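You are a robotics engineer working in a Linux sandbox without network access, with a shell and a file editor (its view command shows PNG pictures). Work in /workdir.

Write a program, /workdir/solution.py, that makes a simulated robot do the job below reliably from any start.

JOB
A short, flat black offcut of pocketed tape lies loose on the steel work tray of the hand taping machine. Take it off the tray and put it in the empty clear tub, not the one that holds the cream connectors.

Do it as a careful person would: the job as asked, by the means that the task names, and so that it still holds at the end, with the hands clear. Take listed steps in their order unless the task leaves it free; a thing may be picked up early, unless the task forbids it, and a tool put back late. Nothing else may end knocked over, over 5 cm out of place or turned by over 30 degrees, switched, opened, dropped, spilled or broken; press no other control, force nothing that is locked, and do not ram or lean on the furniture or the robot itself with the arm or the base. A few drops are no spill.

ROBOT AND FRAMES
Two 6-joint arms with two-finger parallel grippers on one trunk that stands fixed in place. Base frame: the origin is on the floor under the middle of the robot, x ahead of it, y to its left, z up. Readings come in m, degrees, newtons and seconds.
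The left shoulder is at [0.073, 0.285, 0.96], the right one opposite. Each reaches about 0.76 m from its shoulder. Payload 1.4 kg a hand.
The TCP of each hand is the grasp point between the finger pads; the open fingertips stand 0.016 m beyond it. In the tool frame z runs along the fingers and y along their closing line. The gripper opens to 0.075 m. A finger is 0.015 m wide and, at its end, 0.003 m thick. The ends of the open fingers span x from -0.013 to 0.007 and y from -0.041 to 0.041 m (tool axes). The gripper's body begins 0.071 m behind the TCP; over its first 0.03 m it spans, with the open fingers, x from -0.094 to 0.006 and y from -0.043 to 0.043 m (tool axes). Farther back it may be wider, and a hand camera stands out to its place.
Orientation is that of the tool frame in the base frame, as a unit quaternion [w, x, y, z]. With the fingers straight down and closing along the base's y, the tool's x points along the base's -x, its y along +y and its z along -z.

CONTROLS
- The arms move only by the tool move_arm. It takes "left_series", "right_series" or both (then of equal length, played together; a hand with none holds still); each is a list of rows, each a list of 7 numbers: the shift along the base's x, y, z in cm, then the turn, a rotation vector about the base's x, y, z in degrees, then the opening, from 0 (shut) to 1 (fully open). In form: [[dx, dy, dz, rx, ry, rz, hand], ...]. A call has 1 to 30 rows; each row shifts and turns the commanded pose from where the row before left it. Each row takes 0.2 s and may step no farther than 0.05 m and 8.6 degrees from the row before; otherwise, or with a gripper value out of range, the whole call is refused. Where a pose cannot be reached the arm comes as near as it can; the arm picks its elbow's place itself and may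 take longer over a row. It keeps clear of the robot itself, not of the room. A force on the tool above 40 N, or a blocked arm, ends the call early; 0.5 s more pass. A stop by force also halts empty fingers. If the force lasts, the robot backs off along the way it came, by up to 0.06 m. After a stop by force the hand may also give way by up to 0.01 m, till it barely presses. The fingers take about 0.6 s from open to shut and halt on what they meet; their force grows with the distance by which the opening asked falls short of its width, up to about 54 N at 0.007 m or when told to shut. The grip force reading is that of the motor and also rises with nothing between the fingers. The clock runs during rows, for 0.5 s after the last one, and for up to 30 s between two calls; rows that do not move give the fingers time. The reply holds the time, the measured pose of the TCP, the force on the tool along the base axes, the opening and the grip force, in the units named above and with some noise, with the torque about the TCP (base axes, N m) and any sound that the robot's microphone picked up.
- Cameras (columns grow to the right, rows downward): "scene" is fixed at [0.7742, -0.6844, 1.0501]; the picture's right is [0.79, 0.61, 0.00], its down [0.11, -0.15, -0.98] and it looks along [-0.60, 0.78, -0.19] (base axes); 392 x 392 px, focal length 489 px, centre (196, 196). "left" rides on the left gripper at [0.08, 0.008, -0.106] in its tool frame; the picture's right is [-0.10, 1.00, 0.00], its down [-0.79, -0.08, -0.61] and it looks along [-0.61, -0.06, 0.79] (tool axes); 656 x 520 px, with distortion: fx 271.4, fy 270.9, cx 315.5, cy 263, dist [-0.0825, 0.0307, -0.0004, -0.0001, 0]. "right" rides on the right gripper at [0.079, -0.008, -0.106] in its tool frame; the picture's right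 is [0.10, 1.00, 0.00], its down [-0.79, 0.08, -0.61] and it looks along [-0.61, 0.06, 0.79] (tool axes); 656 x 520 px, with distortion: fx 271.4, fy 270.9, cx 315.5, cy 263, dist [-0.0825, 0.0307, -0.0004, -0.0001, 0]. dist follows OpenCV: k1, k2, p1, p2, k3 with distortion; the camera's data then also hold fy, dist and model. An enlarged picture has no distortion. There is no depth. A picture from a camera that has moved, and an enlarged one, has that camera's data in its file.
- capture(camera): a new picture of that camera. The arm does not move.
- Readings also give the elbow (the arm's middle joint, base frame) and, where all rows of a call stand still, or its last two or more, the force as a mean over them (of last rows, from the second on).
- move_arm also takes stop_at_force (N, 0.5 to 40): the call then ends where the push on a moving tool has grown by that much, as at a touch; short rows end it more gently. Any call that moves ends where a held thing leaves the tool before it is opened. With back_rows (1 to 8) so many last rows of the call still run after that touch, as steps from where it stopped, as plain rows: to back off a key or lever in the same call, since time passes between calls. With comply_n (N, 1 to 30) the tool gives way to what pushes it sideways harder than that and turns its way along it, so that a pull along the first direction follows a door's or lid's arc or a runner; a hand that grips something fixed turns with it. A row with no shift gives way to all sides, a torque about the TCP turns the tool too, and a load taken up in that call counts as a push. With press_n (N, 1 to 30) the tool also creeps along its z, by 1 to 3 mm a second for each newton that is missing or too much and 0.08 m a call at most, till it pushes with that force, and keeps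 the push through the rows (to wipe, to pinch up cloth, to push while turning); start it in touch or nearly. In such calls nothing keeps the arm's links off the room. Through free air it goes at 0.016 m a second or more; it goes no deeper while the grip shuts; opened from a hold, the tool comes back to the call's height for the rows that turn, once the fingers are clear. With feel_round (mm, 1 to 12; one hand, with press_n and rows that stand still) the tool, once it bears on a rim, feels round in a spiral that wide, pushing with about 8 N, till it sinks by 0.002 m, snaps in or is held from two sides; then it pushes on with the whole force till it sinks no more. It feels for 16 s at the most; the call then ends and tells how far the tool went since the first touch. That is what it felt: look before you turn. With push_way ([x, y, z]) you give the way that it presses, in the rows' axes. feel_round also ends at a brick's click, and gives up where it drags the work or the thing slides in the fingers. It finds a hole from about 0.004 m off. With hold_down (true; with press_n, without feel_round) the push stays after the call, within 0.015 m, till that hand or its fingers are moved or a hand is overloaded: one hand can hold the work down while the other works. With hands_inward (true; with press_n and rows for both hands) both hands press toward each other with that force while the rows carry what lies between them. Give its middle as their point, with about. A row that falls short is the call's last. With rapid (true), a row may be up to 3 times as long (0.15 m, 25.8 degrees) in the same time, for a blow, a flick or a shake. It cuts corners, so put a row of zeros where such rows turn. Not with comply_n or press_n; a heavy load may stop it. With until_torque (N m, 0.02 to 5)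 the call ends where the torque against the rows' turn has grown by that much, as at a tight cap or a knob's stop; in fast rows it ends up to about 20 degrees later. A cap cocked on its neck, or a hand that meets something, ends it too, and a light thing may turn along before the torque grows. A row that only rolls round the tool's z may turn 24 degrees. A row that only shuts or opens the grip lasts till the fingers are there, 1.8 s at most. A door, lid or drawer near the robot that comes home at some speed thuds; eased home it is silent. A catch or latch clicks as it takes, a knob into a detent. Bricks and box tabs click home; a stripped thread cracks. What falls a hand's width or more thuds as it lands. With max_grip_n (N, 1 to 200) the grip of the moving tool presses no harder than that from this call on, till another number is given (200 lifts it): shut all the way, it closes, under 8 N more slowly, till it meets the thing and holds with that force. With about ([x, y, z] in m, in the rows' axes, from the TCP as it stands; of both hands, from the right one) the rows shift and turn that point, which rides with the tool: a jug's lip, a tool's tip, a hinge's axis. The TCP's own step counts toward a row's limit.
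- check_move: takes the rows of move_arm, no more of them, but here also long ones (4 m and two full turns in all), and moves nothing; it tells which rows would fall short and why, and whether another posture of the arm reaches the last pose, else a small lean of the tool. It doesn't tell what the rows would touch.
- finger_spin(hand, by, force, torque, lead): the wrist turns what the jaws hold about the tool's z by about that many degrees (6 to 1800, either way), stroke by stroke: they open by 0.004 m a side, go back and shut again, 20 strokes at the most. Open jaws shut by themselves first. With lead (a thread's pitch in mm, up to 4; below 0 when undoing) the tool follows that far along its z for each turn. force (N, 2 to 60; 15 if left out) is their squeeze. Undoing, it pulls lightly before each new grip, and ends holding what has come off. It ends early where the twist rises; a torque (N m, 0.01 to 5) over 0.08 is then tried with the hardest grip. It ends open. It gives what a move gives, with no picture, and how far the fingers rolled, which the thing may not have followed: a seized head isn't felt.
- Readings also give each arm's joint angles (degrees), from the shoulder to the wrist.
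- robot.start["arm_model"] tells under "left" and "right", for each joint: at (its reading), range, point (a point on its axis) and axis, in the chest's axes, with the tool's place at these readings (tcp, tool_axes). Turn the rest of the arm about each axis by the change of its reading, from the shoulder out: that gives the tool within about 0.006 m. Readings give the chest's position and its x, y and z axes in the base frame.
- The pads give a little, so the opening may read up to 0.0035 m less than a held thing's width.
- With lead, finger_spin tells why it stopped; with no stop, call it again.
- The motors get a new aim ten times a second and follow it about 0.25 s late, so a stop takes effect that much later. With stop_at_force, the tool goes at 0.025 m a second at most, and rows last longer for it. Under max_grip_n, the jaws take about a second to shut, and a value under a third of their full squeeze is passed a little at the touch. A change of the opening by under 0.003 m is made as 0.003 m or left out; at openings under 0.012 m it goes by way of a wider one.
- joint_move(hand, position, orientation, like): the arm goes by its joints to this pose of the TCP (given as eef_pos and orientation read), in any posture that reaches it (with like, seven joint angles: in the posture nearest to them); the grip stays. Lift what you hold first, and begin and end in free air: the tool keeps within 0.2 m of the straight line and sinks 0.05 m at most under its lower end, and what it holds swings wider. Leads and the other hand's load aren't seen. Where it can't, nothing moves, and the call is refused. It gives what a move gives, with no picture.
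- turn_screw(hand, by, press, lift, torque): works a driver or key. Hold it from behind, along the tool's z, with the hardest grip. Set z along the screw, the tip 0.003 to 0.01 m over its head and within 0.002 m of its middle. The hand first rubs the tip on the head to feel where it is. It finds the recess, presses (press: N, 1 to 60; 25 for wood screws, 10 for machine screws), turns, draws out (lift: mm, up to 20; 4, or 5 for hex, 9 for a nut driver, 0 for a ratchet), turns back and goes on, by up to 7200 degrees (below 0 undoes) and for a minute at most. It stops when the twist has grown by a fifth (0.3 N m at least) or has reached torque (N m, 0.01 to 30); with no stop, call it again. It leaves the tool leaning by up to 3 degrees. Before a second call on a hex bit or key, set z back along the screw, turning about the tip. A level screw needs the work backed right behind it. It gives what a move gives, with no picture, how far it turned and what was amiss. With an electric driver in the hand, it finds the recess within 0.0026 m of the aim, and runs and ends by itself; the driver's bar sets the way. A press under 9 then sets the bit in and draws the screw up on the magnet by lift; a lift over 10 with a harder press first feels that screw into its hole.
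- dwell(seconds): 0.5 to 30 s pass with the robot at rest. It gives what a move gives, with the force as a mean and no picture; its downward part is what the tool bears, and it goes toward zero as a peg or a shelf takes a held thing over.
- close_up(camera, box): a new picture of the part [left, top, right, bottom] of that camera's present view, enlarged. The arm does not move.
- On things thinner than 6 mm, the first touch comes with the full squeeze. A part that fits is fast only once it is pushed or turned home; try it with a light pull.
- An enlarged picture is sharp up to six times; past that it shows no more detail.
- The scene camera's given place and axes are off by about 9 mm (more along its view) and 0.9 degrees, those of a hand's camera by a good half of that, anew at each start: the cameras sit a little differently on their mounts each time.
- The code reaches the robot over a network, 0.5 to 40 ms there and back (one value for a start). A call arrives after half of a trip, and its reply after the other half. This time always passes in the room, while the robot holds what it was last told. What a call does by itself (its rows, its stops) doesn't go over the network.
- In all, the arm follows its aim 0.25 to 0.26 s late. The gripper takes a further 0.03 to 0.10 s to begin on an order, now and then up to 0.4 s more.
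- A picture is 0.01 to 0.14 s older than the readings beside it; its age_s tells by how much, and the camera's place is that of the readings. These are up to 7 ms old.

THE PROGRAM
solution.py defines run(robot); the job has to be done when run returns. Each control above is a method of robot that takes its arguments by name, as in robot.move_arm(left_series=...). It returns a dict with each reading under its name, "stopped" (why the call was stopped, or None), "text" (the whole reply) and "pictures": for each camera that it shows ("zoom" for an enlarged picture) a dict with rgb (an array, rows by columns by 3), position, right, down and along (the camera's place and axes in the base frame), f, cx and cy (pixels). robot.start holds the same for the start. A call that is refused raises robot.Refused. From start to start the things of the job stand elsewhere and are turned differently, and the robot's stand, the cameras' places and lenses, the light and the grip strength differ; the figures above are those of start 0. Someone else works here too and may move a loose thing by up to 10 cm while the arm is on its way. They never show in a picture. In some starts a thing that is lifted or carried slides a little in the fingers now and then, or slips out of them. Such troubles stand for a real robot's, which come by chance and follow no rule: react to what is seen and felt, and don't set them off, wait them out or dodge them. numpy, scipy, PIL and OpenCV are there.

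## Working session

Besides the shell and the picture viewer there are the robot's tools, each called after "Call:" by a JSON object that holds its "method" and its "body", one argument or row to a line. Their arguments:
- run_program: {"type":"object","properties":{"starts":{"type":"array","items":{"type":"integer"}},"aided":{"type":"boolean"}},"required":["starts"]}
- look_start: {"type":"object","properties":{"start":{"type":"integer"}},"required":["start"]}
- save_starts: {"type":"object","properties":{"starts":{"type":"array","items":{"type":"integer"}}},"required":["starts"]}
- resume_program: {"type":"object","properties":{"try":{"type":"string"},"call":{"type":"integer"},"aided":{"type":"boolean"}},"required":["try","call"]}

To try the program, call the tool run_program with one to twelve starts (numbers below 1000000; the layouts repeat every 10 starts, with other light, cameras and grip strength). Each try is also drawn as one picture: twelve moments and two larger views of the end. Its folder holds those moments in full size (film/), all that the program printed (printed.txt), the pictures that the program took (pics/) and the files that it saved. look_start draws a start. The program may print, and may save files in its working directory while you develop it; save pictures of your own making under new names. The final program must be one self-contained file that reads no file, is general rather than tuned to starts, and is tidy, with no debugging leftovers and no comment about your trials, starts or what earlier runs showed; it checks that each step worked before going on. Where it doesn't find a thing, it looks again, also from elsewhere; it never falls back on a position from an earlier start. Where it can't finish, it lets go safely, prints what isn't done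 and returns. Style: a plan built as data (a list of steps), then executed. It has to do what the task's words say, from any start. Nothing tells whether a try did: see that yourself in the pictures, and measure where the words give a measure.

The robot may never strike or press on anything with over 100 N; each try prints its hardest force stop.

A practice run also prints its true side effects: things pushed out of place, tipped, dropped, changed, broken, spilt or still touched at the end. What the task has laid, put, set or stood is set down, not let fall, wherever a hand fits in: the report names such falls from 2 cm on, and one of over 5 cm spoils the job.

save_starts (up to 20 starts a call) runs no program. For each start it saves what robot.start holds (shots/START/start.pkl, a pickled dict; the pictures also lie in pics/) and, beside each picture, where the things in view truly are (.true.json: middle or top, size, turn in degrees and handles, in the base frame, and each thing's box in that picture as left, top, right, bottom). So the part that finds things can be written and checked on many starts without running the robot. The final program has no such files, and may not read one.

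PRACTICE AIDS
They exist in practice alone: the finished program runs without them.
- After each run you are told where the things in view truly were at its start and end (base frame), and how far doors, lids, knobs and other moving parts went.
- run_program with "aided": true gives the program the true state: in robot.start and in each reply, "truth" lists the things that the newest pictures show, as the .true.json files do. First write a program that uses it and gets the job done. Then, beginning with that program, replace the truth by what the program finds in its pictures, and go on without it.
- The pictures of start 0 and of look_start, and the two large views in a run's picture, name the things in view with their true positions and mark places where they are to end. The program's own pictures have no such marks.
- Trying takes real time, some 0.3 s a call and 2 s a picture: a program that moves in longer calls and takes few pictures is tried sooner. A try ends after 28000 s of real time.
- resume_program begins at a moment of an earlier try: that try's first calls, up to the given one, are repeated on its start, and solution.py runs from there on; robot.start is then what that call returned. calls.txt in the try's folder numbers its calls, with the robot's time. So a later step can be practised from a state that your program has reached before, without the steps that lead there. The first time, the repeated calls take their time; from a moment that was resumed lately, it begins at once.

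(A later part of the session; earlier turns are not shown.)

```bash
cd /workdir && cat build.sh && wc -l src/*.py dev/*.py && cat src/a_base.py src/b_vision.py
```

```text
#!/bin/sh
cd /workdir; cat src/*.py > solution.py; [ "$1" = dev ] && cat dev/wrap.py >> solution.py; python3 -c "import ast;ast.parse(open('solution.py').read())"; wc -l solution.py
  174 src/a_base.py
  361 src/b_vision.py
  162 src/c_arm.py
  101 src/d_plan.py
  385 src/e_steps.py
   25 dev/common.py
   13 dev/e2.py
   16 dev/e3.py
   18 dev/e4.py
   23 dev/e5.py
   35 dev/explib.py
   33 dev/kin.py
   15 dev/load.py
   16 dev/mont.py
   10 dev/t1.py
   28 dev/t10.py
   21 dev/t11.py
   20 dev/t12.py
   19 dev/t2.py
   18 dev/t3.py
   21 dev/t4.py
   20 dev/t5.py
   15 dev/t6.py
   15 dev/t7.py
   11 dev/t8.py
   25 dev/t9.py
   44 dev/vis0.py
   79 dev/wrap.py
 1723 total
"""Take the tape offcut off the steel tray and put it in the empty clear tub.

The offcut is as long as the tub and the tub narrows downward, so the offcut
goes in sloping: one end is set on the floor in a corner, and the other end is
laid against the opposite corner, below the rim.

Poses are 4 x 4 matrices in the base frame. Lengths are in metres.
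"""
import contextlib
import copy
import itertools
from collections import namedtuple

import cv2
import numpy as np
from scipy import ndimage
from scipy.optimize import least_squares
from scipy.spatial.transform import Rotation

DEG = np.pi / 180

# The offcut: x along it, z out of the face that shows the pockets.
TAPE_HALF = np.array([0.080, 0.012, 0.003])
POCKET_HALF = (0.0041, 0.0055)
POCKET_XS = (np.arange(10) - 4.5) * 0.016

# The tubs: origin in the middle of the foot, x along the long side.
TubShape = namedtuple("TubShape", "rim floor height")
EMPTY_TUB = TubShape(np.array([0.0795, 0.0545]), np.array([0.0726, 0.0476]), 0.060)
CONNECTOR_TUB = TubShape(np.array([0.0995, 0.067]), np.array([0.094, 0.0615]), 0.045)
TUB_FLOOR = 0.004
TUB_ROUNDING = 0.008
TUB_CORNERS = np.array([(1, 1), (-1, 1), (-1, -1), (1, -1)])

# The offcut's way into the tub: its slant to the long side and its slope, in
# degrees, and its low end's gap to the corner and height over the floor.
Stage = namedtuple("Stage", "slant slope gap height")
ABOVE = Stage(28, 26, 0.009, 0.075)
INSIDE = Stage(28, 26, 0.009, 0.008)
SEATED = Stage(29, 24, -0.002, 0.001)
FLATTENED = Stage(29, 15.5, -0.002, 0.000)
LOWERING = [ABOVE, INSIDE, SEATED, FLATTENED]

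# The machine, as (lower corner, upper corner), from the top of its green button.
BUTTON_HEIGHT = 0.722
BUTTON_RADIUS = 0.013
TRAY = np.array([[0.140, -0.157, -0.006], [0.400, 0.440, 0.014]])
TRAY_HALF = np.ptp(TRAY, axis=0)[:2] / 2
MACHINE_PARTS = np.array([
    [[0.400, -0.160, 0.0], [0.404, 0.370, 0.135]],      # back wall of the tray
    [[0.240, -0.160, 0.0], [0.404, -0.156, 0.135]],     # side wall of the tray
    [[0.040, -0.160, 0.0], [0.120, 0.800, 0.040]],      # tape track
    [[0.120, 0.150, 0.0], [0.142, 0.195, 0.045]],       # sensor beside the track
    [[0.150, -0.800, -0.2], [0.280, -0.225, 0.200]],    # carrier reel
])

# Places to look from: the tool's position from the button, and its yaw in degrees.
LOOKOUTS = [((0.19, 0.00, 0.23), 0), ((0.19, 0.15, 0.23), 0), ((0.24, -0.03, 0.21), -70),
            ((0.22, 0.12, 0.21), 60), ((0.12, -0.05, 0.25), 0), ((0.24, 0.10, 0.21), -60)]
PARKING = (0.22, 0.25, 1.0)
MOST_SETBACKS = 14

GRIP_FORCE = 20
TOUCH_FORCE = 9
HOVER = 0.07
HAND_ROOM = 0.014
JOINT_ROOM = 10 * DEG
TIP = np.array([0.0005, 0.0, 0.016])
FULL_OPENING = 0.075
PICK_OPENING = 0.044
RELEASE_OPENING = 0.034
TOOL_DOWN = np.diag([1.0, -1.0, -1.0])
JOINT_LAG = np.array([0.12, 0.5, 0.25, 0.1, 0.25, 0.1]) * DEG    # how far friction keeps each joint behind


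class Setback(Exception):
    """A step did not work."""


# ---------------------------------------------------------------- geometry

def turn(vector):
    return cv2.Rodrigues(np.asarray(vector, float))[0]


def turn_vector(rotation):
    return Rotation.from_matrix(rotation).as_rotvec()


def yaw_pitch_roll(yaw, pitch=0.0, roll=0.0):
    return turn([0, 0, yaw]) @ turn([0, pitch, 0]) @ turn([roll, 0, 0])


def frame(rotation=np.eye(3), position=(0, 0, 0)):
    pose = np.eye(4)
    pose[:3, :3], pose[:3, 3] = rotation, position
    return pose


def inverse(pose):
    return frame(pose[:3, :3].T, -pose[:3, :3].T @ pose[:3, 3])


def carry(pose, points):
    return np.asarray(points, float) @ pose[:3, :3].T + pose[:3, 3]


def shifted(pose, shift):
    return frame(pose[:3, :3], pose[:3, 3] + shift)


def turned(pose, rotation):
    """The pose turned about its own origin; the rotation is in base axes."""
    return frame(rotation @ pose[:3, :3], pose[:3, 3])


def between(start, end, share):
    twist = turn_vector(end[:3, :3] @ start[:3, :3].T)
    return shifted(turned(start, turn(share * twist)), share * (end - start)[:3, 3])


def apart(a, b):
    """Distance and angle between two poses."""
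    return np.linalg.norm((a - b)[:3, 3]), np.linalg.norm(turn_vector(a[:3, :3] @ b[:3, :3].T))


def unit(vectors):
    return vectors / np.linalg.norm(vectors, axis=-1, keepdims=True)


def box_points(low, high, step):
    axes = [np.linspace(a, b, int(np.ceil(abs(b - a) / step)) + 1) for a, b in zip(low, high)]
    return np.array(list(itertools.product(*axes)))


def box_distance(points, middle, half):
    """Signed distance from a box, in two or three dimensions."""
    over = np.abs(points - middle) - half
    return np.linalg.norm(np.maximum(over, 0), axis=-1) + np.minimum(over.max(-1), 0)


def like(pose, other):
    """The pose of a thing with two equal ends, with its x pointing as the other's does."""
    return pose if pose[:3, 0] @ other[:3, 0] >= 0 else pose @ frame(turn([0, 0, np.pi]))


TAPE_CORNERS = box_points(-TAPE_HALF, TAPE_HALF, 1.0)
TAPE_POINTS = box_points(-TAPE_HALF, TAPE_HALF, 0.008)


def gripper_parts(opening):
    """Convex pieces that make up the gripper, as their corners in the tool frame."""
    sections = [(0.016, -0.005, 0.003), (-0.009, -0.030, 0.008), (-0.034, -0.058, 0.018),
                (-0.045, -0.094, 0.024), (-0.061, -0.094, 0.024)]    # z, heel's x, thickness
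    parts = []
    for side in (-1, 1):
        rings = [[(x, side * (opening / 2 + y), z) for x in (heel, 0.007) for y in (0, thick)]
                 for z, heel, thick in sections]
        parts += [np.array(a + b) for a, b in zip(rings, rings[1:])]
    parts.append(box_points((-0.094, -0.043, -0.055), (0.007, 0.043, -0.101), 1.0))
    parts.append(box_points((-0.095, -0.030, -0.101), (-0.014, 0.030, -0.170), 1.0))
    return parts


def gripper_points(opening, camera):
    """Points on the gripper's skin, in the tool frame; camera is its camera's place."""
    points = [box_points(camera - (0.018, 0.015, 0.025), camera + (0.022, 0.015, 0.012), 0.012)]
    for part in gripper_parts(opening):
        for i, j in itertools.combinations(range(8), 2):
            if i ^ j in (1, 2, 4):
                count = int(np.linalg.norm(part[i] - part[j]) / 0.004) + 2
                points.append(np.linspace(part[i], part[j], count))
    return np.vstack(points)


# ---------------------------------------------------------------- pictures

def camera_pose(picture):
    axes = np.array([picture["right"], picture["down"], picture["along"]], float).T
    return frame(Rotation.from_matrix(axes).as_matrix(), picture["position"])


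class View:
    """A hand camera's picture, with the best known poses of the camera and the tool."""

    def __init__(self, picture, camera, tool, opening):
        self.rgb = np.asarray(picture["rgb"], np.uint8)
        self.grey = cv2.cvtColor(self.rgb, cv2.COLOR_RGB2GRAY).astype(np.float32)
        self.lens = np.array([[picture["f"], 0, picture["cx"] - 0.5],
                              [0, picture.get("fy", picture["f"]), picture["cy"] - 0.5],
                              [0, 0, 1]])
        self.dist = np.array(picture.get("dist", np.zeros(5)), float)
        self.tool, self.opening = tool, opening
        self.place(camera)

    def place(self, camera):
        self.camera, self.hidden = camera, np.zeros(self.grey.shape, np.uint8)
        for part in gripper_parts(self.opening):
            self.hide(carry(self.tool, part), 0.001)

    def project(self, points):
        local = carry(inverse(self.camera), points)
        flat = np.clip(local[..., :2] / np.maximum(local[..., 2:], 1e-3), -3, 3)
        r2 = (flat ** 2).sum(-1, keepdims=True)
        flat = flat * (1 + r2 * (self.dist[0] + r2 * self.dist[1]))
        return flat * self.lens[[0, 1], [0, 1]] + self.lens[:2, 2]

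    def rays(self, pixels):
        flat = cv2.undistortPoints(np.asarray(pixels, float).reshape(-1, 1, 2), self.lens, self.dist)
        return unit(np.c_[flat[:, 0], np.ones(len(flat))] @ self.camera[:3, :3].T)

    def hide(self, corners, margin):
        """Leave out what lies behind a convex thing."""
        grown = (corners[:, None] + box_points([-margin] * 3, [margin] * 3, 1.0)).reshape(-1, 3)
        cv2.fillConvexPoly(self.hidden, cv2.convexHull(self.project(grown).astype(np.int32)), 1)

    def sample(self, points, image=None):
        """The picture's values at a 2-D array of points, and which of them can be seen."""
        pixels = self.project(points).astype(np.float32)
        values = cv2.remap(self.grey if image is None else image, pixels, None, cv2.INTER_LINEAR,
                           borderMode=cv2.BORDER_REPLICATE)
        return values, cv2.remap(self.hidden, pixels, None, cv2.INTER_NEAREST, borderValue=1) == 0

    def smoothed(self, pose, size):
        """The grey picture without the detail that is finer than size at the pose."""
        pixels = size * self.lens[0, 0] / np.linalg.norm((pose - self.camera)[:3, 3])
        return cv2.GaussianBlur(self.grey, (0, 0), max(pixels, 0.3))


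def plane_grid(plane, half, step):
    x, y = np.meshgrid(*[np.arange(-h, h + step / 2, step) for h in half], indexing="ij")
    return carry(plane, np.stack([x, y, 0 * x], -1))


def levelling_turn(view, limit):
    """The turn that lines the picture's straight edges up with the room's three axes."""
    ends = cv2.createLineSegmentDetector().detect(view.grey.astype(np.uint8))[0].reshape(-1, 2, 2)
    length = np.linalg.norm(ends[:, 0] - ends[:, 1], axis=1)
    column, row = ends.mean(1).astype(int).T
    near_gripper = cv2.dilate(view.hidden, np.ones((25, 25), np.uint8))
    keep = (length > 14) & (near_gripper[row, column] == 0)
    normals = unit(np.cross(view.rays(ends[keep, 0]), view.rays(ends[keep, 1])))
    weight = np.minimum(length[keep], 120) / 50

    def misses(vector):
        return np.abs(normals @ turn(vector).T).min(1)

    def support(vector):
        return weight @ np.exp(-(misses(vector) / DEG) ** 2) * (1 - 0.1 * (vector @ vector) / limit ** 2)

    best = max(box_points([-limit] * 3, [limit] * 3, DEG), key=support)
    for scale in (DEG, DEG / 2):
        best = least_squares(lambda v: misses(v) * np.sqrt(weight), best, loss="arctan", f_scale=scale).x
    return turn(best)


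# An edge of a model: its ends, and whether its left side, seen from the model's
# +z, is the brighter (1) or the darker one (-1), or it is just a fine line (0).
Edge = namedtuple("Edge", "start end shade weight")
Fit = namedtuple("Fit", "pose score seen")


def edge_answers(view, image, edges, pose, offsets):
    """How strongly each edge shows when moved sideways by each offset, from 0 to 1."""
    start, end = carry(pose, [e.start for e in edges]), carry(pose, [e.end for e in edges])
    middle = (start + end) / 2
    left = unit(np.cross(view.camera[:3, 3] - middle, end - start))
    along = np.linspace(start, end, 12, axis=1)
    points = along[:, :, None] + offsets[:, None] * left[:, None, None]
    values, seen = view.sample(points.reshape(-1, len(offsets), 3), image)
    profile = np.log(values + 25).reshape(points.shape[:3]).mean(1)
    seen = ndimage.minimum_filter1d(seen.reshape(points.shape[:3]).all(1), 9, axis=1)
    pixel = np.linalg.norm(middle - view.camera[:3, 3], axis=1).mean() / view.lens[0, 0]
    blur = max(0.0005, 0.6 * pixel) / (offsets[1] - offsets[0])
    slope = ndimage.gaussian_filter1d(profile, blur, order=1, mode="nearest") * blur
    bend = ndimage.gaussian_filter1d(profile - profile.mean(1, keepdims=True), blur, order=2,
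                                     mode="nearest") * blur ** 2
    shade = np.array([e.shade for e in edges])[:, None]
    strength = np.where(shade == 0, np.hypot(slope, 1.5 * bend) / 0.02, np.maximum(slope * shade, 0) / 0.08)
    return seen * strength / (1 + strength), seen[:, len(offsets) // 2], middle, left


def fit_edges(view, edges, guess, shift_spread, turn_spread, reaches):
    """Move a model from the guessed pose till its edges lie on the picture's edges."""
    pose, image = guess, view.smoothed(guess, 0.0002)
    weight = np.array([e.weight for e in edges], float)
    trust = np.eye(6) / shift_spread ** 2
    trust[3:, 3:] = guess[:3, :3] / np.square(turn_spread) @ guess[:3, :3].T
    for reach in reaches:
        offsets = np.arange(-round(reach * 12000) - 8, round(reach * 12000) + 9) * 0.00025
        answers, seen, middle, left = edge_answers(view, image, edges, pose, offsets)
        moves = np.c_[left, np.cross(middle - pose[:3, 3], left)]
        so_far = np.r_[(pose - guess)[:3, 3], turn_vector(pose[:3, :3] @ guess[:3, :3].T)]
        step = np.zeros(6)
        for _ in range(8):
            away = offsets - (moves @ step)[:, None]
            near = np.exp(-0.5 * (away / reach) ** 2)
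            pull = answers ** 3 * near
            target = (pull @ offsets) / (pull.sum(1) + 1e-12)
            sure = weight * seen * (answers * near).max(1) / reach ** 2
            step = np.linalg.solve((moves.T * sure) @ moves + trust,
                                   moves.T @ (sure * target) - trust @ so_far)
        pose = shifted(turned(pose, turn(step[3:])), step[:3])
    offsets = np.arange(-16, 17) * 0.00025
    answers, seen, _, _ = edge_answers(view, image, edges, pose, offsets)
    standing_out = answers[:, 14:19].max(1) - np.percentile(answers, 25, axis=1)
    weight_seen = weight * seen
    return Fit(pose, weight_seen @ standing_out / max(weight_seen.sum(), 1e-9), weight_seen.sum() / weight.sum())


def line_edges(start, end, shade, weight, piece):
    stops = np.linspace(start, end, int(np.linalg.norm(end - start) / piece) + 2)
    return [Edge(a, b, shade, weight) for a, b in zip(stops, stops[1:])]


def rectangle_edges(middle, half, shade, weight, piece=1.0, round_corner=0.0):
    """The edges of a level rectangle, with its inside on their left."""
    corners = [np.add(middle, (a * half[0], b * half[1], 0)) for a, b in ((1, 1), (-1, 1), (-1, -1), (1, -1))]
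    edges = []
    for a, b in zip(corners, corners[1:] + corners[:1]):
        trim = unit(b - a) * round_corner
        edges += line_edges(a + trim, b - trim, shade, weight, piece)
    return edges


# ---------------------------------------------------------------- finding things

def find_button(view):
    """The top of the machine's round green button, or None."""
    red, green, blue = np.moveaxis(cv2.GaussianBlur(view.rgb, (0, 0), 1).astype(float), -1, 0)
    is_green = (green > 1.15 * red + 5) & (green > 1.05 * blue + 5) & (green > 70)
    eye = view.camera[:3, 3]
    found = []
    for outline in cv2.findContours(is_green.astype(np.uint8), cv2.RETR_LIST, cv2.CHAIN_APPROX_NONE)[0]:
        rays = view.rays(outline)
        if len(rays) < 30 or rays[:, 2].max() > -0.5:
            continue
        ring = eye + rays * (BUTTON_HEIGHT - eye[2]) / rays[:, 2:]
        middle = (ring.min(0) + ring.max(0)) / 2
        radii = np.linalg.norm(ring - middle, axis=1)
        around, _ = view.sample(middle + 2.2 * (ring - middle)[None])
        misfit = abs(radii.mean() / BUTTON_RADIUS - 1) + 2 * radii.std() / radii.mean()
        if misfit < 0.6 and np.median(around) > 120:
            found.append((misfit, middle))
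    return min(found, key=lambda f: f[0])[1] if found else None


def fit_machine(view, button):
    """The button's place that best puts the tray's edges and walls on the picture's lines."""
    (front, side, _), (back, _, floor) = TRAY
    wall_front, (_, wall_end, top), ridge = MACHINE_PARTS[1, 0, 0], MACHINE_PARTS[0, 1], back + 0.002
    middle = np.array([(front + back) / 2, 0, floor])
    outline = np.array([(front, 0.2, floor), (front, side, floor), (wall_front, side, floor),
                        (wall_front, side, top), (ridge, side, top), (ridge, wall_end, top),
                        (back, wall_end, floor), (back, side, floor), (wall_front, side, floor)]) - middle
    edges = [edge for a, b in zip(outline, outline[1:]) for edge in line_edges(a, b, 0, 1, 0.03)]
    fit = fit_edges(view, edges, frame(position=button + middle), 0.008, 0.5 * DEG, (0.01, 0.006, 0.004, 0.002))
    return fit.pose[:3, 3] - middle if fit.score > 0.2 and fit.seen > 0.25 else button


def finger_edges(opening):
    """The outline of the two fingertips as their camera sees it, in the tool frame."""
    edges = []
    for side in (-1, 1):
        outline = [(-0.025, 0.0, -0.004), (-0.015, 0.0, 0.006), (-0.005, 0.0, 0.016), (0.006, 0.0005, 0.016),
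                   (0.006, 0.0025, 0.016), (0.006, 0.003, 0.014), (0.006, 0.005, 0.004), (0.006, 0.007, -0.006)]
        points = [np.array([x, side * (opening / 2 + y), z]) for x, y, z in outline]
        edges += [Edge(points[i], points[i + 1], side, 4 if i == 3 else 1) for i in (0, 1, 3, 5, 6)]
    return edges


POCKET_EDGES = [edge for x in POCKET_XS for edge in rectangle_edges(
    (x, 0, TAPE_HALF[2]), POCKET_HALF, 1, 1.0, round_corner=0.001)]


def faces(edge, eye):
    """Whether the side under an outline's edge is turned toward the eye, and by how much."""
    return (eye - edge.start) @ unit(np.cross(edge.end - edge.start, (0, 0, 1)))


def tape_edges(eye):
    """The offcut's outline as seen from eye, and its pockets; its ends count most."""
    edges = []
    for edge in rectangle_edges((0, 0, TAPE_HALF[2]), TAPE_HALF, -1, 0.7, piece=0.017, round_corner=0.001):
        drop = np.array([0, 0, 2 * TAPE_HALF[2] * (faces(edge, eye) > 0)])
        is_end = edge.start[0] == edge.end[0]
        edges.append(Edge(edge.start - drop, edge.end - drop, edge.shade, 1.5 if is_end else edge.weight))
    return edges + POCKET_EDGES


def fit_tape(view, guess, reaches=(0.0015, 0.001, 0.0006, 0.0006)):
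    edges = tape_edges(carry(inverse(guess), view.camera[:3, 3]))
    return fit_edges(view, edges, guess, 0.01, np.array([1.5, 10, 10]) * DEG, reaches)


def evidence(fit):
    return fit.score * fit.seen ** 0.4


def pocket_rows(view, plane, half):
    """Rows of evenly spaced light spots near a plane, as (spot numbers, points), best first."""
    grid = plane_grid(plane, half, 0.001)
    grey, seen = view.sample(grid, view.smoothed(plane, 0.0005))
    shade = ndimage.gaussian_filter(np.log(grey + 25), 2.8)
    xx, yy = ndimage.correlate1d(shade, [1, -2, 1], 0), ndimage.correlate1d(shade, [1, -2, 1], 1)
    xy = np.gradient(np.gradient(shade, axis=0), axis=1)
    spot = -((xx + yy) / 2 + np.hypot((xx - yy) / 2, xy)) * 2.8 ** 2 * seen
    peaks = np.argwhere((spot == ndimage.maximum_filter(spot, 9)) & (spot > 0.015))
    strength, spots = spot[tuple(peaks.T)], grid[tuple(peaks.T)]
    gaps = np.linalg.norm(spots[:, None] - spots, axis=2)
    rows = []
    for first, second in np.argwhere((gaps > 0.011) & (gaps < 0.026)):
        row, stride, number = {0: first, 1: second}, spots[second] - spots[first], 1
        while number < len(POCKET_XS) - 1 and number - max(row) < 3:
            number += 1
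            last = max(row)
            misses = np.linalg.norm(spots - spots[row[last]] - stride * (number - last), axis=1)
            if misses.min() < 0.2 * np.linalg.norm(stride):
                row[number] = misses.argmin()
                stride = (stride + (spots[row[number]] - spots[row[last]]) / (number - last)) / 2
        if len(row) >= 4:
            rows.append(row)
    rows.sort(key=lambda row: -np.sqrt(strength[list(row.values())]).sum())
    taken, chosen = set(), []
    for row in rows:
        if len(taken & set(row.values())) < 2:
            taken |= set(row.values())
            chosen.append((np.array(list(row)), spots[list(row.values())]))
    return chosen[:4]


def pose_from_pockets(view, plane, xs, spots):
    """The offcut's pose that puts the pockets at xs on the lines of sight to the spots."""
    eye, normal = view.camera[:3, 3], plane[:3, 2]
    sights, along = unit(spots - eye), unit(spots[-1] - spots[0])
    flat = frame(np.c_[along, np.cross(normal, along), normal], spots.mean(0) - along * xs.mean())
    pockets = np.c_[xs, 0 * xs, 0 * xs + TAPE_HALF[2]]

    def pose(change):
        return flat @ frame(yaw_pitch_roll(change[3], change[4]), change[:3])

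    def misses(change):
        off = np.cross(carry(pose(change), pockets) - eye, sights).ravel()
        return np.r_[off / 0.0007, change[2] / 0.03, change[4] / (15 * DEG)]

    return pose(least_squares(misses, np.zeros(5), loss="soft_l1").x)


def find_tape(view, plane, half):
    """The offcut near a rectangle of a plane, whose middle is where it is most expected, or None."""
    fits = [fit_tape(view, plane), fit_tape(view, plane, (0.003, 0.002, 0.0012, 0.0008, 0.0006))]
    for numbers, spots in pocket_rows(view, plane, half):
        first = (len(POCKET_XS) - 1 - numbers.max()) // 2
        fits.append(fit_tape(view, pose_from_pockets(view, plane, POCKET_XS[first + numbers], spots)))
    fits = [fit for fit in fits if np.all(np.abs(carry(inverse(plane), fit.pose[:3, 3])) < (*half, 0.05))]
    if not fits:
        return None
    best = max(fits, key=evidence)
    pitch = POCKET_XS[1] - POCKET_XS[0]
    best = max((fit_tape(view, best.pose @ frame(position=(pockets * pitch, 0, 0))) for pockets in range(-3, 4)),
               key=evidence)
    return best if best.score > 0.3 and best.seen > 0.35 else None


def cream_spots(view, plane, half):
    """Points of a plane at which the picture shows the connectors' cream and gold."""
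    grid = plane_grid(plane, half, 0.002)
    rgb, seen = view.sample(grid, cv2.GaussianBlur(view.rgb, (0, 0), 1.5))
    red, green, blue = np.moveaxis(np.log(rgb + 15.0), -1, 0)
    yellow = (red + green) / 2 - blue
    cream = seen & (yellow > np.median(yellow[seen]) + 0.2) & (red - green < 0.3) if seen.any() else seen
    return grid[ndimage.binary_opening(cream, np.ones((3, 3)))]


def tub_edges(shape, eye):
    """The lines that a clear tub shows to a camera at eye, in the tub's frame."""
    def from_outside(edge):
        return faces(edge, eye) > 0.004 + 0.09 * eye[2]

    rim = rectangle_edges((0, 0, shape.height - 0.0005), shape.rim, 0, 1.0, 0.022, 0.011)
    foot = rectangle_edges((0, 0, 0.001), shape.floor + 0.001, 0, 0.4, 0.022, 0.011)
    floor = rectangle_edges((0, 0, TUB_FLOOR), shape.floor - 0.0036, 0, 0.4, 0.022, 0.009)
    return rim + [e for e in foot if from_outside(e)] + [e for e in floor if not from_outside(e)]


def tub_guesses(view, shape, ground, half, yaws):
    """Poses on a rectangle of the ground plane at which a tub's rim and foot meet lines."""
    step = 0.0015
    image = view.smoothed(ground, 0.0005)
    span = np.array(half) + 0.11
    layers = []
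    for height, size, weight in ((shape.height, shape.rim, 1.0), (0.002, shape.floor - 0.001, 0.4)):
        grey, seen = view.sample(plane_grid(ground @ frame(position=(0, 0, height)), span, step / 2), image)
        shade = ndimage.gaussian_filter(np.log(grey + 25), 1.0)
        dx, dy = np.gradient(shade)
        moments = [ndimage.gaussian_filter(m, 1.5)[::2, ::2] for m in (dx * dx, dx * dy, dy * dy)]
        layers.append((moments, ndimage.minimum_filter(seen, 7)[::2, ::2], size, weight))
    centres = plane_grid(np.eye(4), span, step / 2)[::2, ::2]
    outside = np.any(np.abs(centres[..., :2]) > half, -1)
    guesses = []
    for yaw in yaws:
        total = 0
        for (xx, xy, yy), seen, size, weight in layers:
            for axis in (0, 1):
                c, s = np.cos(yaw + axis * np.pi / 2), np.sin(yaw + axis * np.pi / 2)
                across, along = c * c * xx + 2 * c * s * xy + s * s * yy, s * s * xx - 2 * c * s * xy + c * c * yy
                strength = np.sqrt(np.maximum(across - 2 * along, 0)) / 0.006
                line = np.where(seen, strength / (1 + strength), 0.2).astype(np.float32)
                run = np.linspace(-1, 1, 24) * (size[1 - axis] - 0.011)
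                for side in (-1, 1):
                    cells = np.rint((side * size[axis] * np.array([c, s]) + np.outer(run, [-s, c])) / step)
                    mean = sum(np.roll(line, -cell, (0, 1)) for cell in cells.astype(int)) / len(run)
                    total = total + weight * np.log(mean + 0.15)
        total[outside] = -np.inf
        for _ in range(2):
            cell = np.unravel_index(total.argmax(), total.shape)
            guesses.append((total[cell], ground @ frame(turn([0, 0, yaw]), centres[cell])))
            total[np.linalg.norm(centres - centres[cell], axis=-1) < 0.02] = -np.inf
    chosen = []
    for _, pose in sorted(guesses, key=lambda guess: -guess[0]):
        if all(np.any(np.array(apart(like(pose, other), other)) > (0.008, 5 * DEG)) for other in chosen):
            chosen.append(pose)
    return chosen


def fit_tub(view, shape, guess):
    edges = tub_edges(shape, carry(inverse(guess), view.camera[:3, 3]))
    return fit_edges(view, edges, guess, 0.005, np.array([0.7, 0.7, 3]) * DEG, (0.003, 0.002, 0.0012, 0.0008))



def find_tub(view, shape, ground, half, yaws):
    """The best fit of a tub that stands on a rectangle of the ground plane."""
    fits = [fit_tub(view, shape, guess) for guess in tub_guesses(view, shape, ground, half, yaws)[:6]]
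    return max(fits, key=evidence)
```

```bash
cd /workdir && cat src/c_arm.py src/d_plan.py
```

```text
# ---------------------------------------------------------------- the robot

class Arm:
    """Kinematics of one arm, for many postures at once."""

    def __init__(self, start, side):
        model = start["arm_model"][side]
        chest = frame(np.array(start["chest axes"]).T, start["chest position"])
        self.moving = np.ptp(model["range"], axis=1) > 0
        self.home = np.radians(model["at"])[self.moving]
        self.low, self.high = np.radians(model["range"])[self.moving].T
        self.low[2] = 28 * DEG    # a nearly straight elbow steers badly
        self.points = carry(chest, model["point"])[self.moving]
        self.axes = unit(np.array(model["axis"])[self.moving] @ chest[:3, :3].T)
        tool_axes = Rotation.from_matrix(np.array(model["tool_axes"]).T).as_matrix()
        self.home_pose = chest @ frame(tool_axes, model["tcp"])
        self.twists = np.zeros((6, 4, 4))
        self.twists[:, :3, :3] = np.cross(np.eye(3), self.axes[:, None])
        self.twists[:, :3, 3] = np.cross(self.points, self.axes)

    def forward(self, angles):
        """The tool's poses, and how each joint shifts and turns them."""
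        poses = np.tile(np.eye(4), (len(angles), 1, 1))
        axes, points = [], []
        for axis, point, twist, angle in zip(self.axes, self.points, self.twists, (angles - self.home).T):
            axes.append(poses[:, :3, :3] @ axis)
            points.append(poses[:, :3, :3] @ point + poses[:, :3, 3])
            angle = angle[:, None, None]
            poses = poses @ (np.eye(4) + np.sin(angle) * twist + (1 - np.cos(angle)) * (twist @ twist))
        poses = poses @ self.home_pose
        shifts = np.cross(axes, poses[:, :3, 3] - points)
        return poses, np.concatenate([shifts, axes], -1).transpose(1, 2, 0)

    def solve(self, poses):
        """Joint angles for the poses, and the least angle left to a limit (below 0: out of reach)."""
        angles = np.tile(self.home, (len(poses), 1))
        scale = np.array([1, 1, 1, 0.2, 0.2, 0.2])[:, None]
        for _ in range(14):
            reached, effect = self.forward(angles)
            twist = turn_vector(poses[:, :3, :3] @ reached[:, :3, :3].transpose(0, 2, 1))
            miss = np.c_[(poses - reached)[:, :3, 3], twist][..., None] * scale
            effect = (effect * scale).transpose(0, 2, 1)
            step = np.linalg.solve(effect @ effect.transpose(0, 2, 1) + 2e-5 * np.eye(6), effect @ miss)[..., 0]
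            angles += step * np.minimum(1, 0.6 / (np.abs(step).max(1, keepdims=True) + 1e-9))
            angles[:, :5] = np.clip(angles[:, :5], self.low[:5] - 0.1, self.high[:5] + 0.1)
        angles[:, 5] = (angles[:, 5] + np.pi) % (2 * np.pi) - np.pi
        slack = (np.minimum(angles - self.low, self.high - angles) * (1, 1, 0.45, 1, 1, 1)).min(1)
        return angles, np.where(np.abs(miss).max((1, 2)) < 0.001, slack, -1.0)


class Hand:
    """One arm with its gripper and camera. Its poses are the readings, set level by its pictures."""

    def __init__(self, robot, side):
        self.robot, self.side, self.arm = robot, side, Arm(robot.start, side)
        self.readings, self.asked_opening = robot.start, FULL_OPENING
        self.lag = np.zeros(6)
        self.level, self.camera_shift, self.camera_score = np.eye(3), np.zeros(3), 0.5
        self.wide_picture = robot.start["pictures"][side]
        self.mount = inverse(self.pose) @ camera_pose(self.wide_picture)
        self.level = levelling_turn(self.view(self.wide_picture), 8 * DEG)

    @property
    def pose(self):
        w, x, y, z = self.readings[self.side + "_orientation"]
        return frame(self.level @ Rotation.from_quat([x, y, z, w]).as_matrix(),
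                     self.readings[self.side + "_eef_pos"])

    @property
    def opening(self):
        return self.readings[self.side + "_width"]

    @property
    def camera(self):
        """The camera's pose in the tool frame."""
        return shifted(self.mount, self.camera_shift)

    def skin(self, opening):
        return gripper_points(opening, self.camera[:3, 3])

    def solve(self, poses):
        poses = np.array(poses)
        poses[:, :3, :3] = self.level.T @ poses[:, :3, :3]
        return self.arm.solve(poses)

    def view(self, picture):
        return View(picture, self.pose @ self.camera, self.pose, self.opening)

    def look(self, points=None):
        """A new picture: the whole view, or enlarged round the points."""
        if points is None:
            return self.view(self.robot.capture(camera=self.side)["pictures"][self.side])
        wide = self.view(self.wide_picture)
        size = np.array(wide.grey.shape[::-1])
        pixels = np.clip(wide.project(points), 0, size)
        half = size / 2 * np.clip((np.ptp(pixels, axis=0) / size).max(), 0.3, 0.8)
        middle = np.clip((pixels.min(0) + pixels.max(0)) / 2, half, size - half)
        box = [int(value) for value in np.r_[middle - half, middle + half]]
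        return self.view(self.robot.close_up(camera=self.side, box=box)["pictures"]["zoom"])

    def locate_camera(self, view):
        """Correct the camera's place on the hand where the empty fingertips show clearly."""
        bare = copy.copy(view)
        bare.hidden = np.zeros_like(view.hidden)
        fit = fit_edges(bare, finger_edges(view.opening), view.tool, 0.004, 0.1 * DEG,
                        (0.006, 0.004, 0.002, 0.001, 0.0006))
        if fit.seen > 0.8 and fit.score > self.camera_score:
            self.camera_score = fit.score
            self.camera_shift = self.camera_shift - (inverse(view.tool) @ fit.pose)[:3, 3]
            view.place(self.pose @ self.camera)

    def send(self, rows, **options):
        rows = [[*map(float, row), self.asked_opening / FULL_OPENING] for row in rows]
        for first in range(0, len(rows), 30):
            self.readings = self.robot.move_arm(**{self.side + "_series": rows[first:first + 30]}, **options)
            if self.readings["stopped"]:
                self.lag = np.zeros(6)
                raise Setback(f"the {self.side} arm was stopped: {self.readings['stopped']}")

    def follow(self, path, stride):
        """Go through the path's poses, by stride in each row at most, leading each joint by its lag."""
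        poses = [self.pose]
        for end in path:
            start, (distance, angle) = poses[-1], apart(poses[-1], end)
            count = int(max(distance, 0.25 * angle) / stride) + 1
            poses += [between(start, end, row / count) for row in range(1, count + 1)]
        angles = self.solve(poses)[0]
        rows = []
        for a, b, change, effect in zip(poses, poses[1:], np.diff(angles, axis=0), self.arm.forward(angles)[1]):
            lag = np.clip(self.lag + JOINT_LAG * change / (0.1 * DEG), -JOINT_LAG, JOINT_LAG)
            step = np.r_[(b - a)[:3, 3], self.level.T @ turn_vector(b[:3, :3] @ a[:3, :3].T)]
            rows.append((step + effect @ (lag - self.lag)) * np.repeat([100, 1 / DEG], 3))
            self.lag = lag
        self.send(rows + [np.zeros(6)])
        self.lag = np.clip(self.lag + angles[-1] - self.solve([self.pose])[0][0], -JOINT_LAG, JOINT_LAG)

    def reach(self, goal, tolerance, stride=0.008, tries=3):
        """Go straight to the goal and correct what is left; going down, feel for things in the way."""
        legs = int(max(self.pose[2, 3] - goal[2, 3], 0) / 0.04)
        for leg in range(legs + tries):
            downward = goal[2, 3] < self.pose[2, 3]
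            self.follow([between(self.pose, goal, 1 / max(legs + 1 - leg, 1))], stride)
            if downward and self.readings[self.side + "_force"][2] > TOUCH_FORCE:
                raise Setback("something is in the way below the hand")
            distance, angle = apart(self.pose, goal)
            if max(distance, 0.1 * angle) < tolerance:
                break

    def set_opening(self, opening):
        self.asked_opening = opening
        self.send(np.zeros((3, 6)), max_grip_n=GRIP_FORCE)

    def joint_path(self, goal):
        """The poses that the tool passes when the joints go evenly to the goal."""
        angles, slack = self.solve([self.pose, goal])
        if slack[1] < 0:
            raise Setback(f"the {self.side} arm cannot reach where it has to go")
        count = int(np.ptp(angles, axis=0).max() / (5 * DEG)) + 4
        poses = self.arm.forward(np.linspace(*angles, count))[0]
        return np.array([turned(pose, self.level) for pose in poses])


# ---------------------------------------------------------------- planning

class Room:
    """What stands round the tray."""

    def __init__(self, button):
        self.button, self.tub, self.connector_tub = button, None, None

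    @property
    def tray(self):
        """The middle of the tray's top."""
        return frame(position=self.button + np.r_[TRAY.mean(0)[:2], TRAY[1, 2]])

    def hide_walls(self, view):
        """Leave out of a picture what a wall of the tray hides from a camera beyond it."""
        back, side = self.button + MACHINE_PARTS[:2]
        x, y, _ = view.camera[:3, 3]
        for wall, beyond in ((back, x > back[0, 0]), (side, y < side[1, 1])):
            if beyond:
                view.hide(box_points(*wall, 1.0), 0.003)

    def clearance(self, poses, points):
        """For each pose, how near the points that ride with it come to the machine or a tub."""
        tubs = [(self.tub, EMPTY_TUB), (self.connector_tub, CONNECTOR_TUB)]
        nearest = []
        for pose in poses:
            placed = carry(pose, points)
            gaps = [box_distance(placed - self.button, part.mean(0), np.ptp(part, axis=0) / 2)
                    for part in MACHINE_PARTS]
            for tub, shape in tubs:
                if tub is not None:
                    local = carry(inverse(tub), placed)
                    gaps.append(np.hypot(wall_distance(shape, local), np.maximum(local[:, 2] - shape.height, 0)))
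            nearest.append(np.min(gaps))
        return np.array(nearest)


def wall_distance(shape, points):
    """How far points in a tub's frame lie outside its wall, measured level."""
    share = np.clip(points[:, 2:] / shape.height, 0, 1)
    half = shape.floor + share * (shape.rim - shape.floor)
    return box_distance(points[:, :2], 0, half - TUB_ROUNDING) - TUB_ROUNDING


def tape_in_tub(corner, roll, stage):
    """The offcut's pose in the tub's frame, with its +x end toward the corner."""
    heading = np.arctan2(corner[1] * np.sin(stage.slant * DEG), corner[0] * np.cos(stage.slant * DEG))
    rotation = yaw_pitch_roll(heading, stage.slope * DEG, roll)
    corners = TAPE_CORNERS @ rotation.T
    level = corner * (EMPTY_TUB.floor - stage.gap - (corners[:, :2] * corner).max(0))
    return frame(rotation, np.r_[level, TUB_FLOOR + stage.height - corners[:, 2].min()])


def hold_at(end, offset, pitch):
    """The tool's pose in the offcut's frame, with the fingertips level with its underside."""
    tips = frame(yaw_pitch_roll(0, pitch) @ TOOL_DOWN, (offset, 0, 0.005 * abs(np.sin(pitch)) - TAPE_HALF[2]))
    return frame(turn([0, 0, end])) @ tips @ frame(position=-TIP)


def ease(hand, room, poses, points):
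    """How much room the joints, and the points that ride with the tool, have: 1 is plenty, 0 is none."""
    return min(1, hand.solve(poses)[1].min() / JOINT_ROOM, room.clearance(poses, points).min() / HAND_ROOM)


def best_placing(hand, room, hold, needed):
    """For a hold on the offcut, the best (score, corner of the tub, roll) over needed, or None."""
    choices = list(itertools.product(TUB_CORNERS, np.array(sorted(range(-32, 33, 4), key=abs)) * DEG))
    ways = np.array([[room.tub @ tape_in_tub(corner, roll, stage) @ hold for stage in LOWERING]
                     for corner, roll in choices])
    joints = hand.solve(ways[:, ::3].reshape(-1, 4, 4))[1].reshape(len(choices), -1).min(1) / JOINT_ROOM
    skin, best = hand.skin(RELEASE_OPENING), None
    for (corner, roll), way, free in zip(choices, ways, np.minimum(joints, 1)):
        camera_over_rim = (inverse(room.tub) @ way[1] @ hand.camera)[2, 3] - EMPTY_TUB.height
        cost = 0.4 * abs(roll) + 8 * max(0.04 - camera_over_rim, 0)
        if free - cost > needed:
            score = min(free, room.clearance(way[1:], skin).min() / HAND_ROOM) - cost
            if score > needed:
                needed, best = score, (score, corner, roll)
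    return best


def best_hold(hand, room, tape):
    """The hold with which the offcut is best taken from where it lies and laid in the tub."""
    offsets, pitches = (0.01, 0, -0.01, -0.02, -0.03, -0.04), np.array([-8, 0, 6, 11, 16, 21, 26]) * DEG
    holds = sorted((0.3 * abs(pitch - 6 * DEG) + 3 * abs(offset), offset, pitch)
                   for offset, pitch in itertools.product(offsets, pitches))
    skin, best, needed = hand.skin(PICK_OPENING), None, -0.3
    for cost, offset, pitch in holds:
        grasps = {end: tape @ hold_at(end, offset, pitch) for end in (0, np.pi)}
        taking, end = max((ease(hand, room, [grasp, shifted(grasp, (0, 0, HOVER))], skin), end)
                          for end, grasp in grasps.items())
        taking = min(1.3 * taking, 1)
        if taking > max(0.1, needed + cost):
            placing = best_placing(hand, room, hold_at(0, offset, pitch), needed + cost)
            if placing:
                best, needed = (end, offset, pitch), min(taking, placing[0]) - cost
    if best is None:
        raise Setback("no hold on the offcut leaves the hand enough room")
    return hold_at(*best)
```

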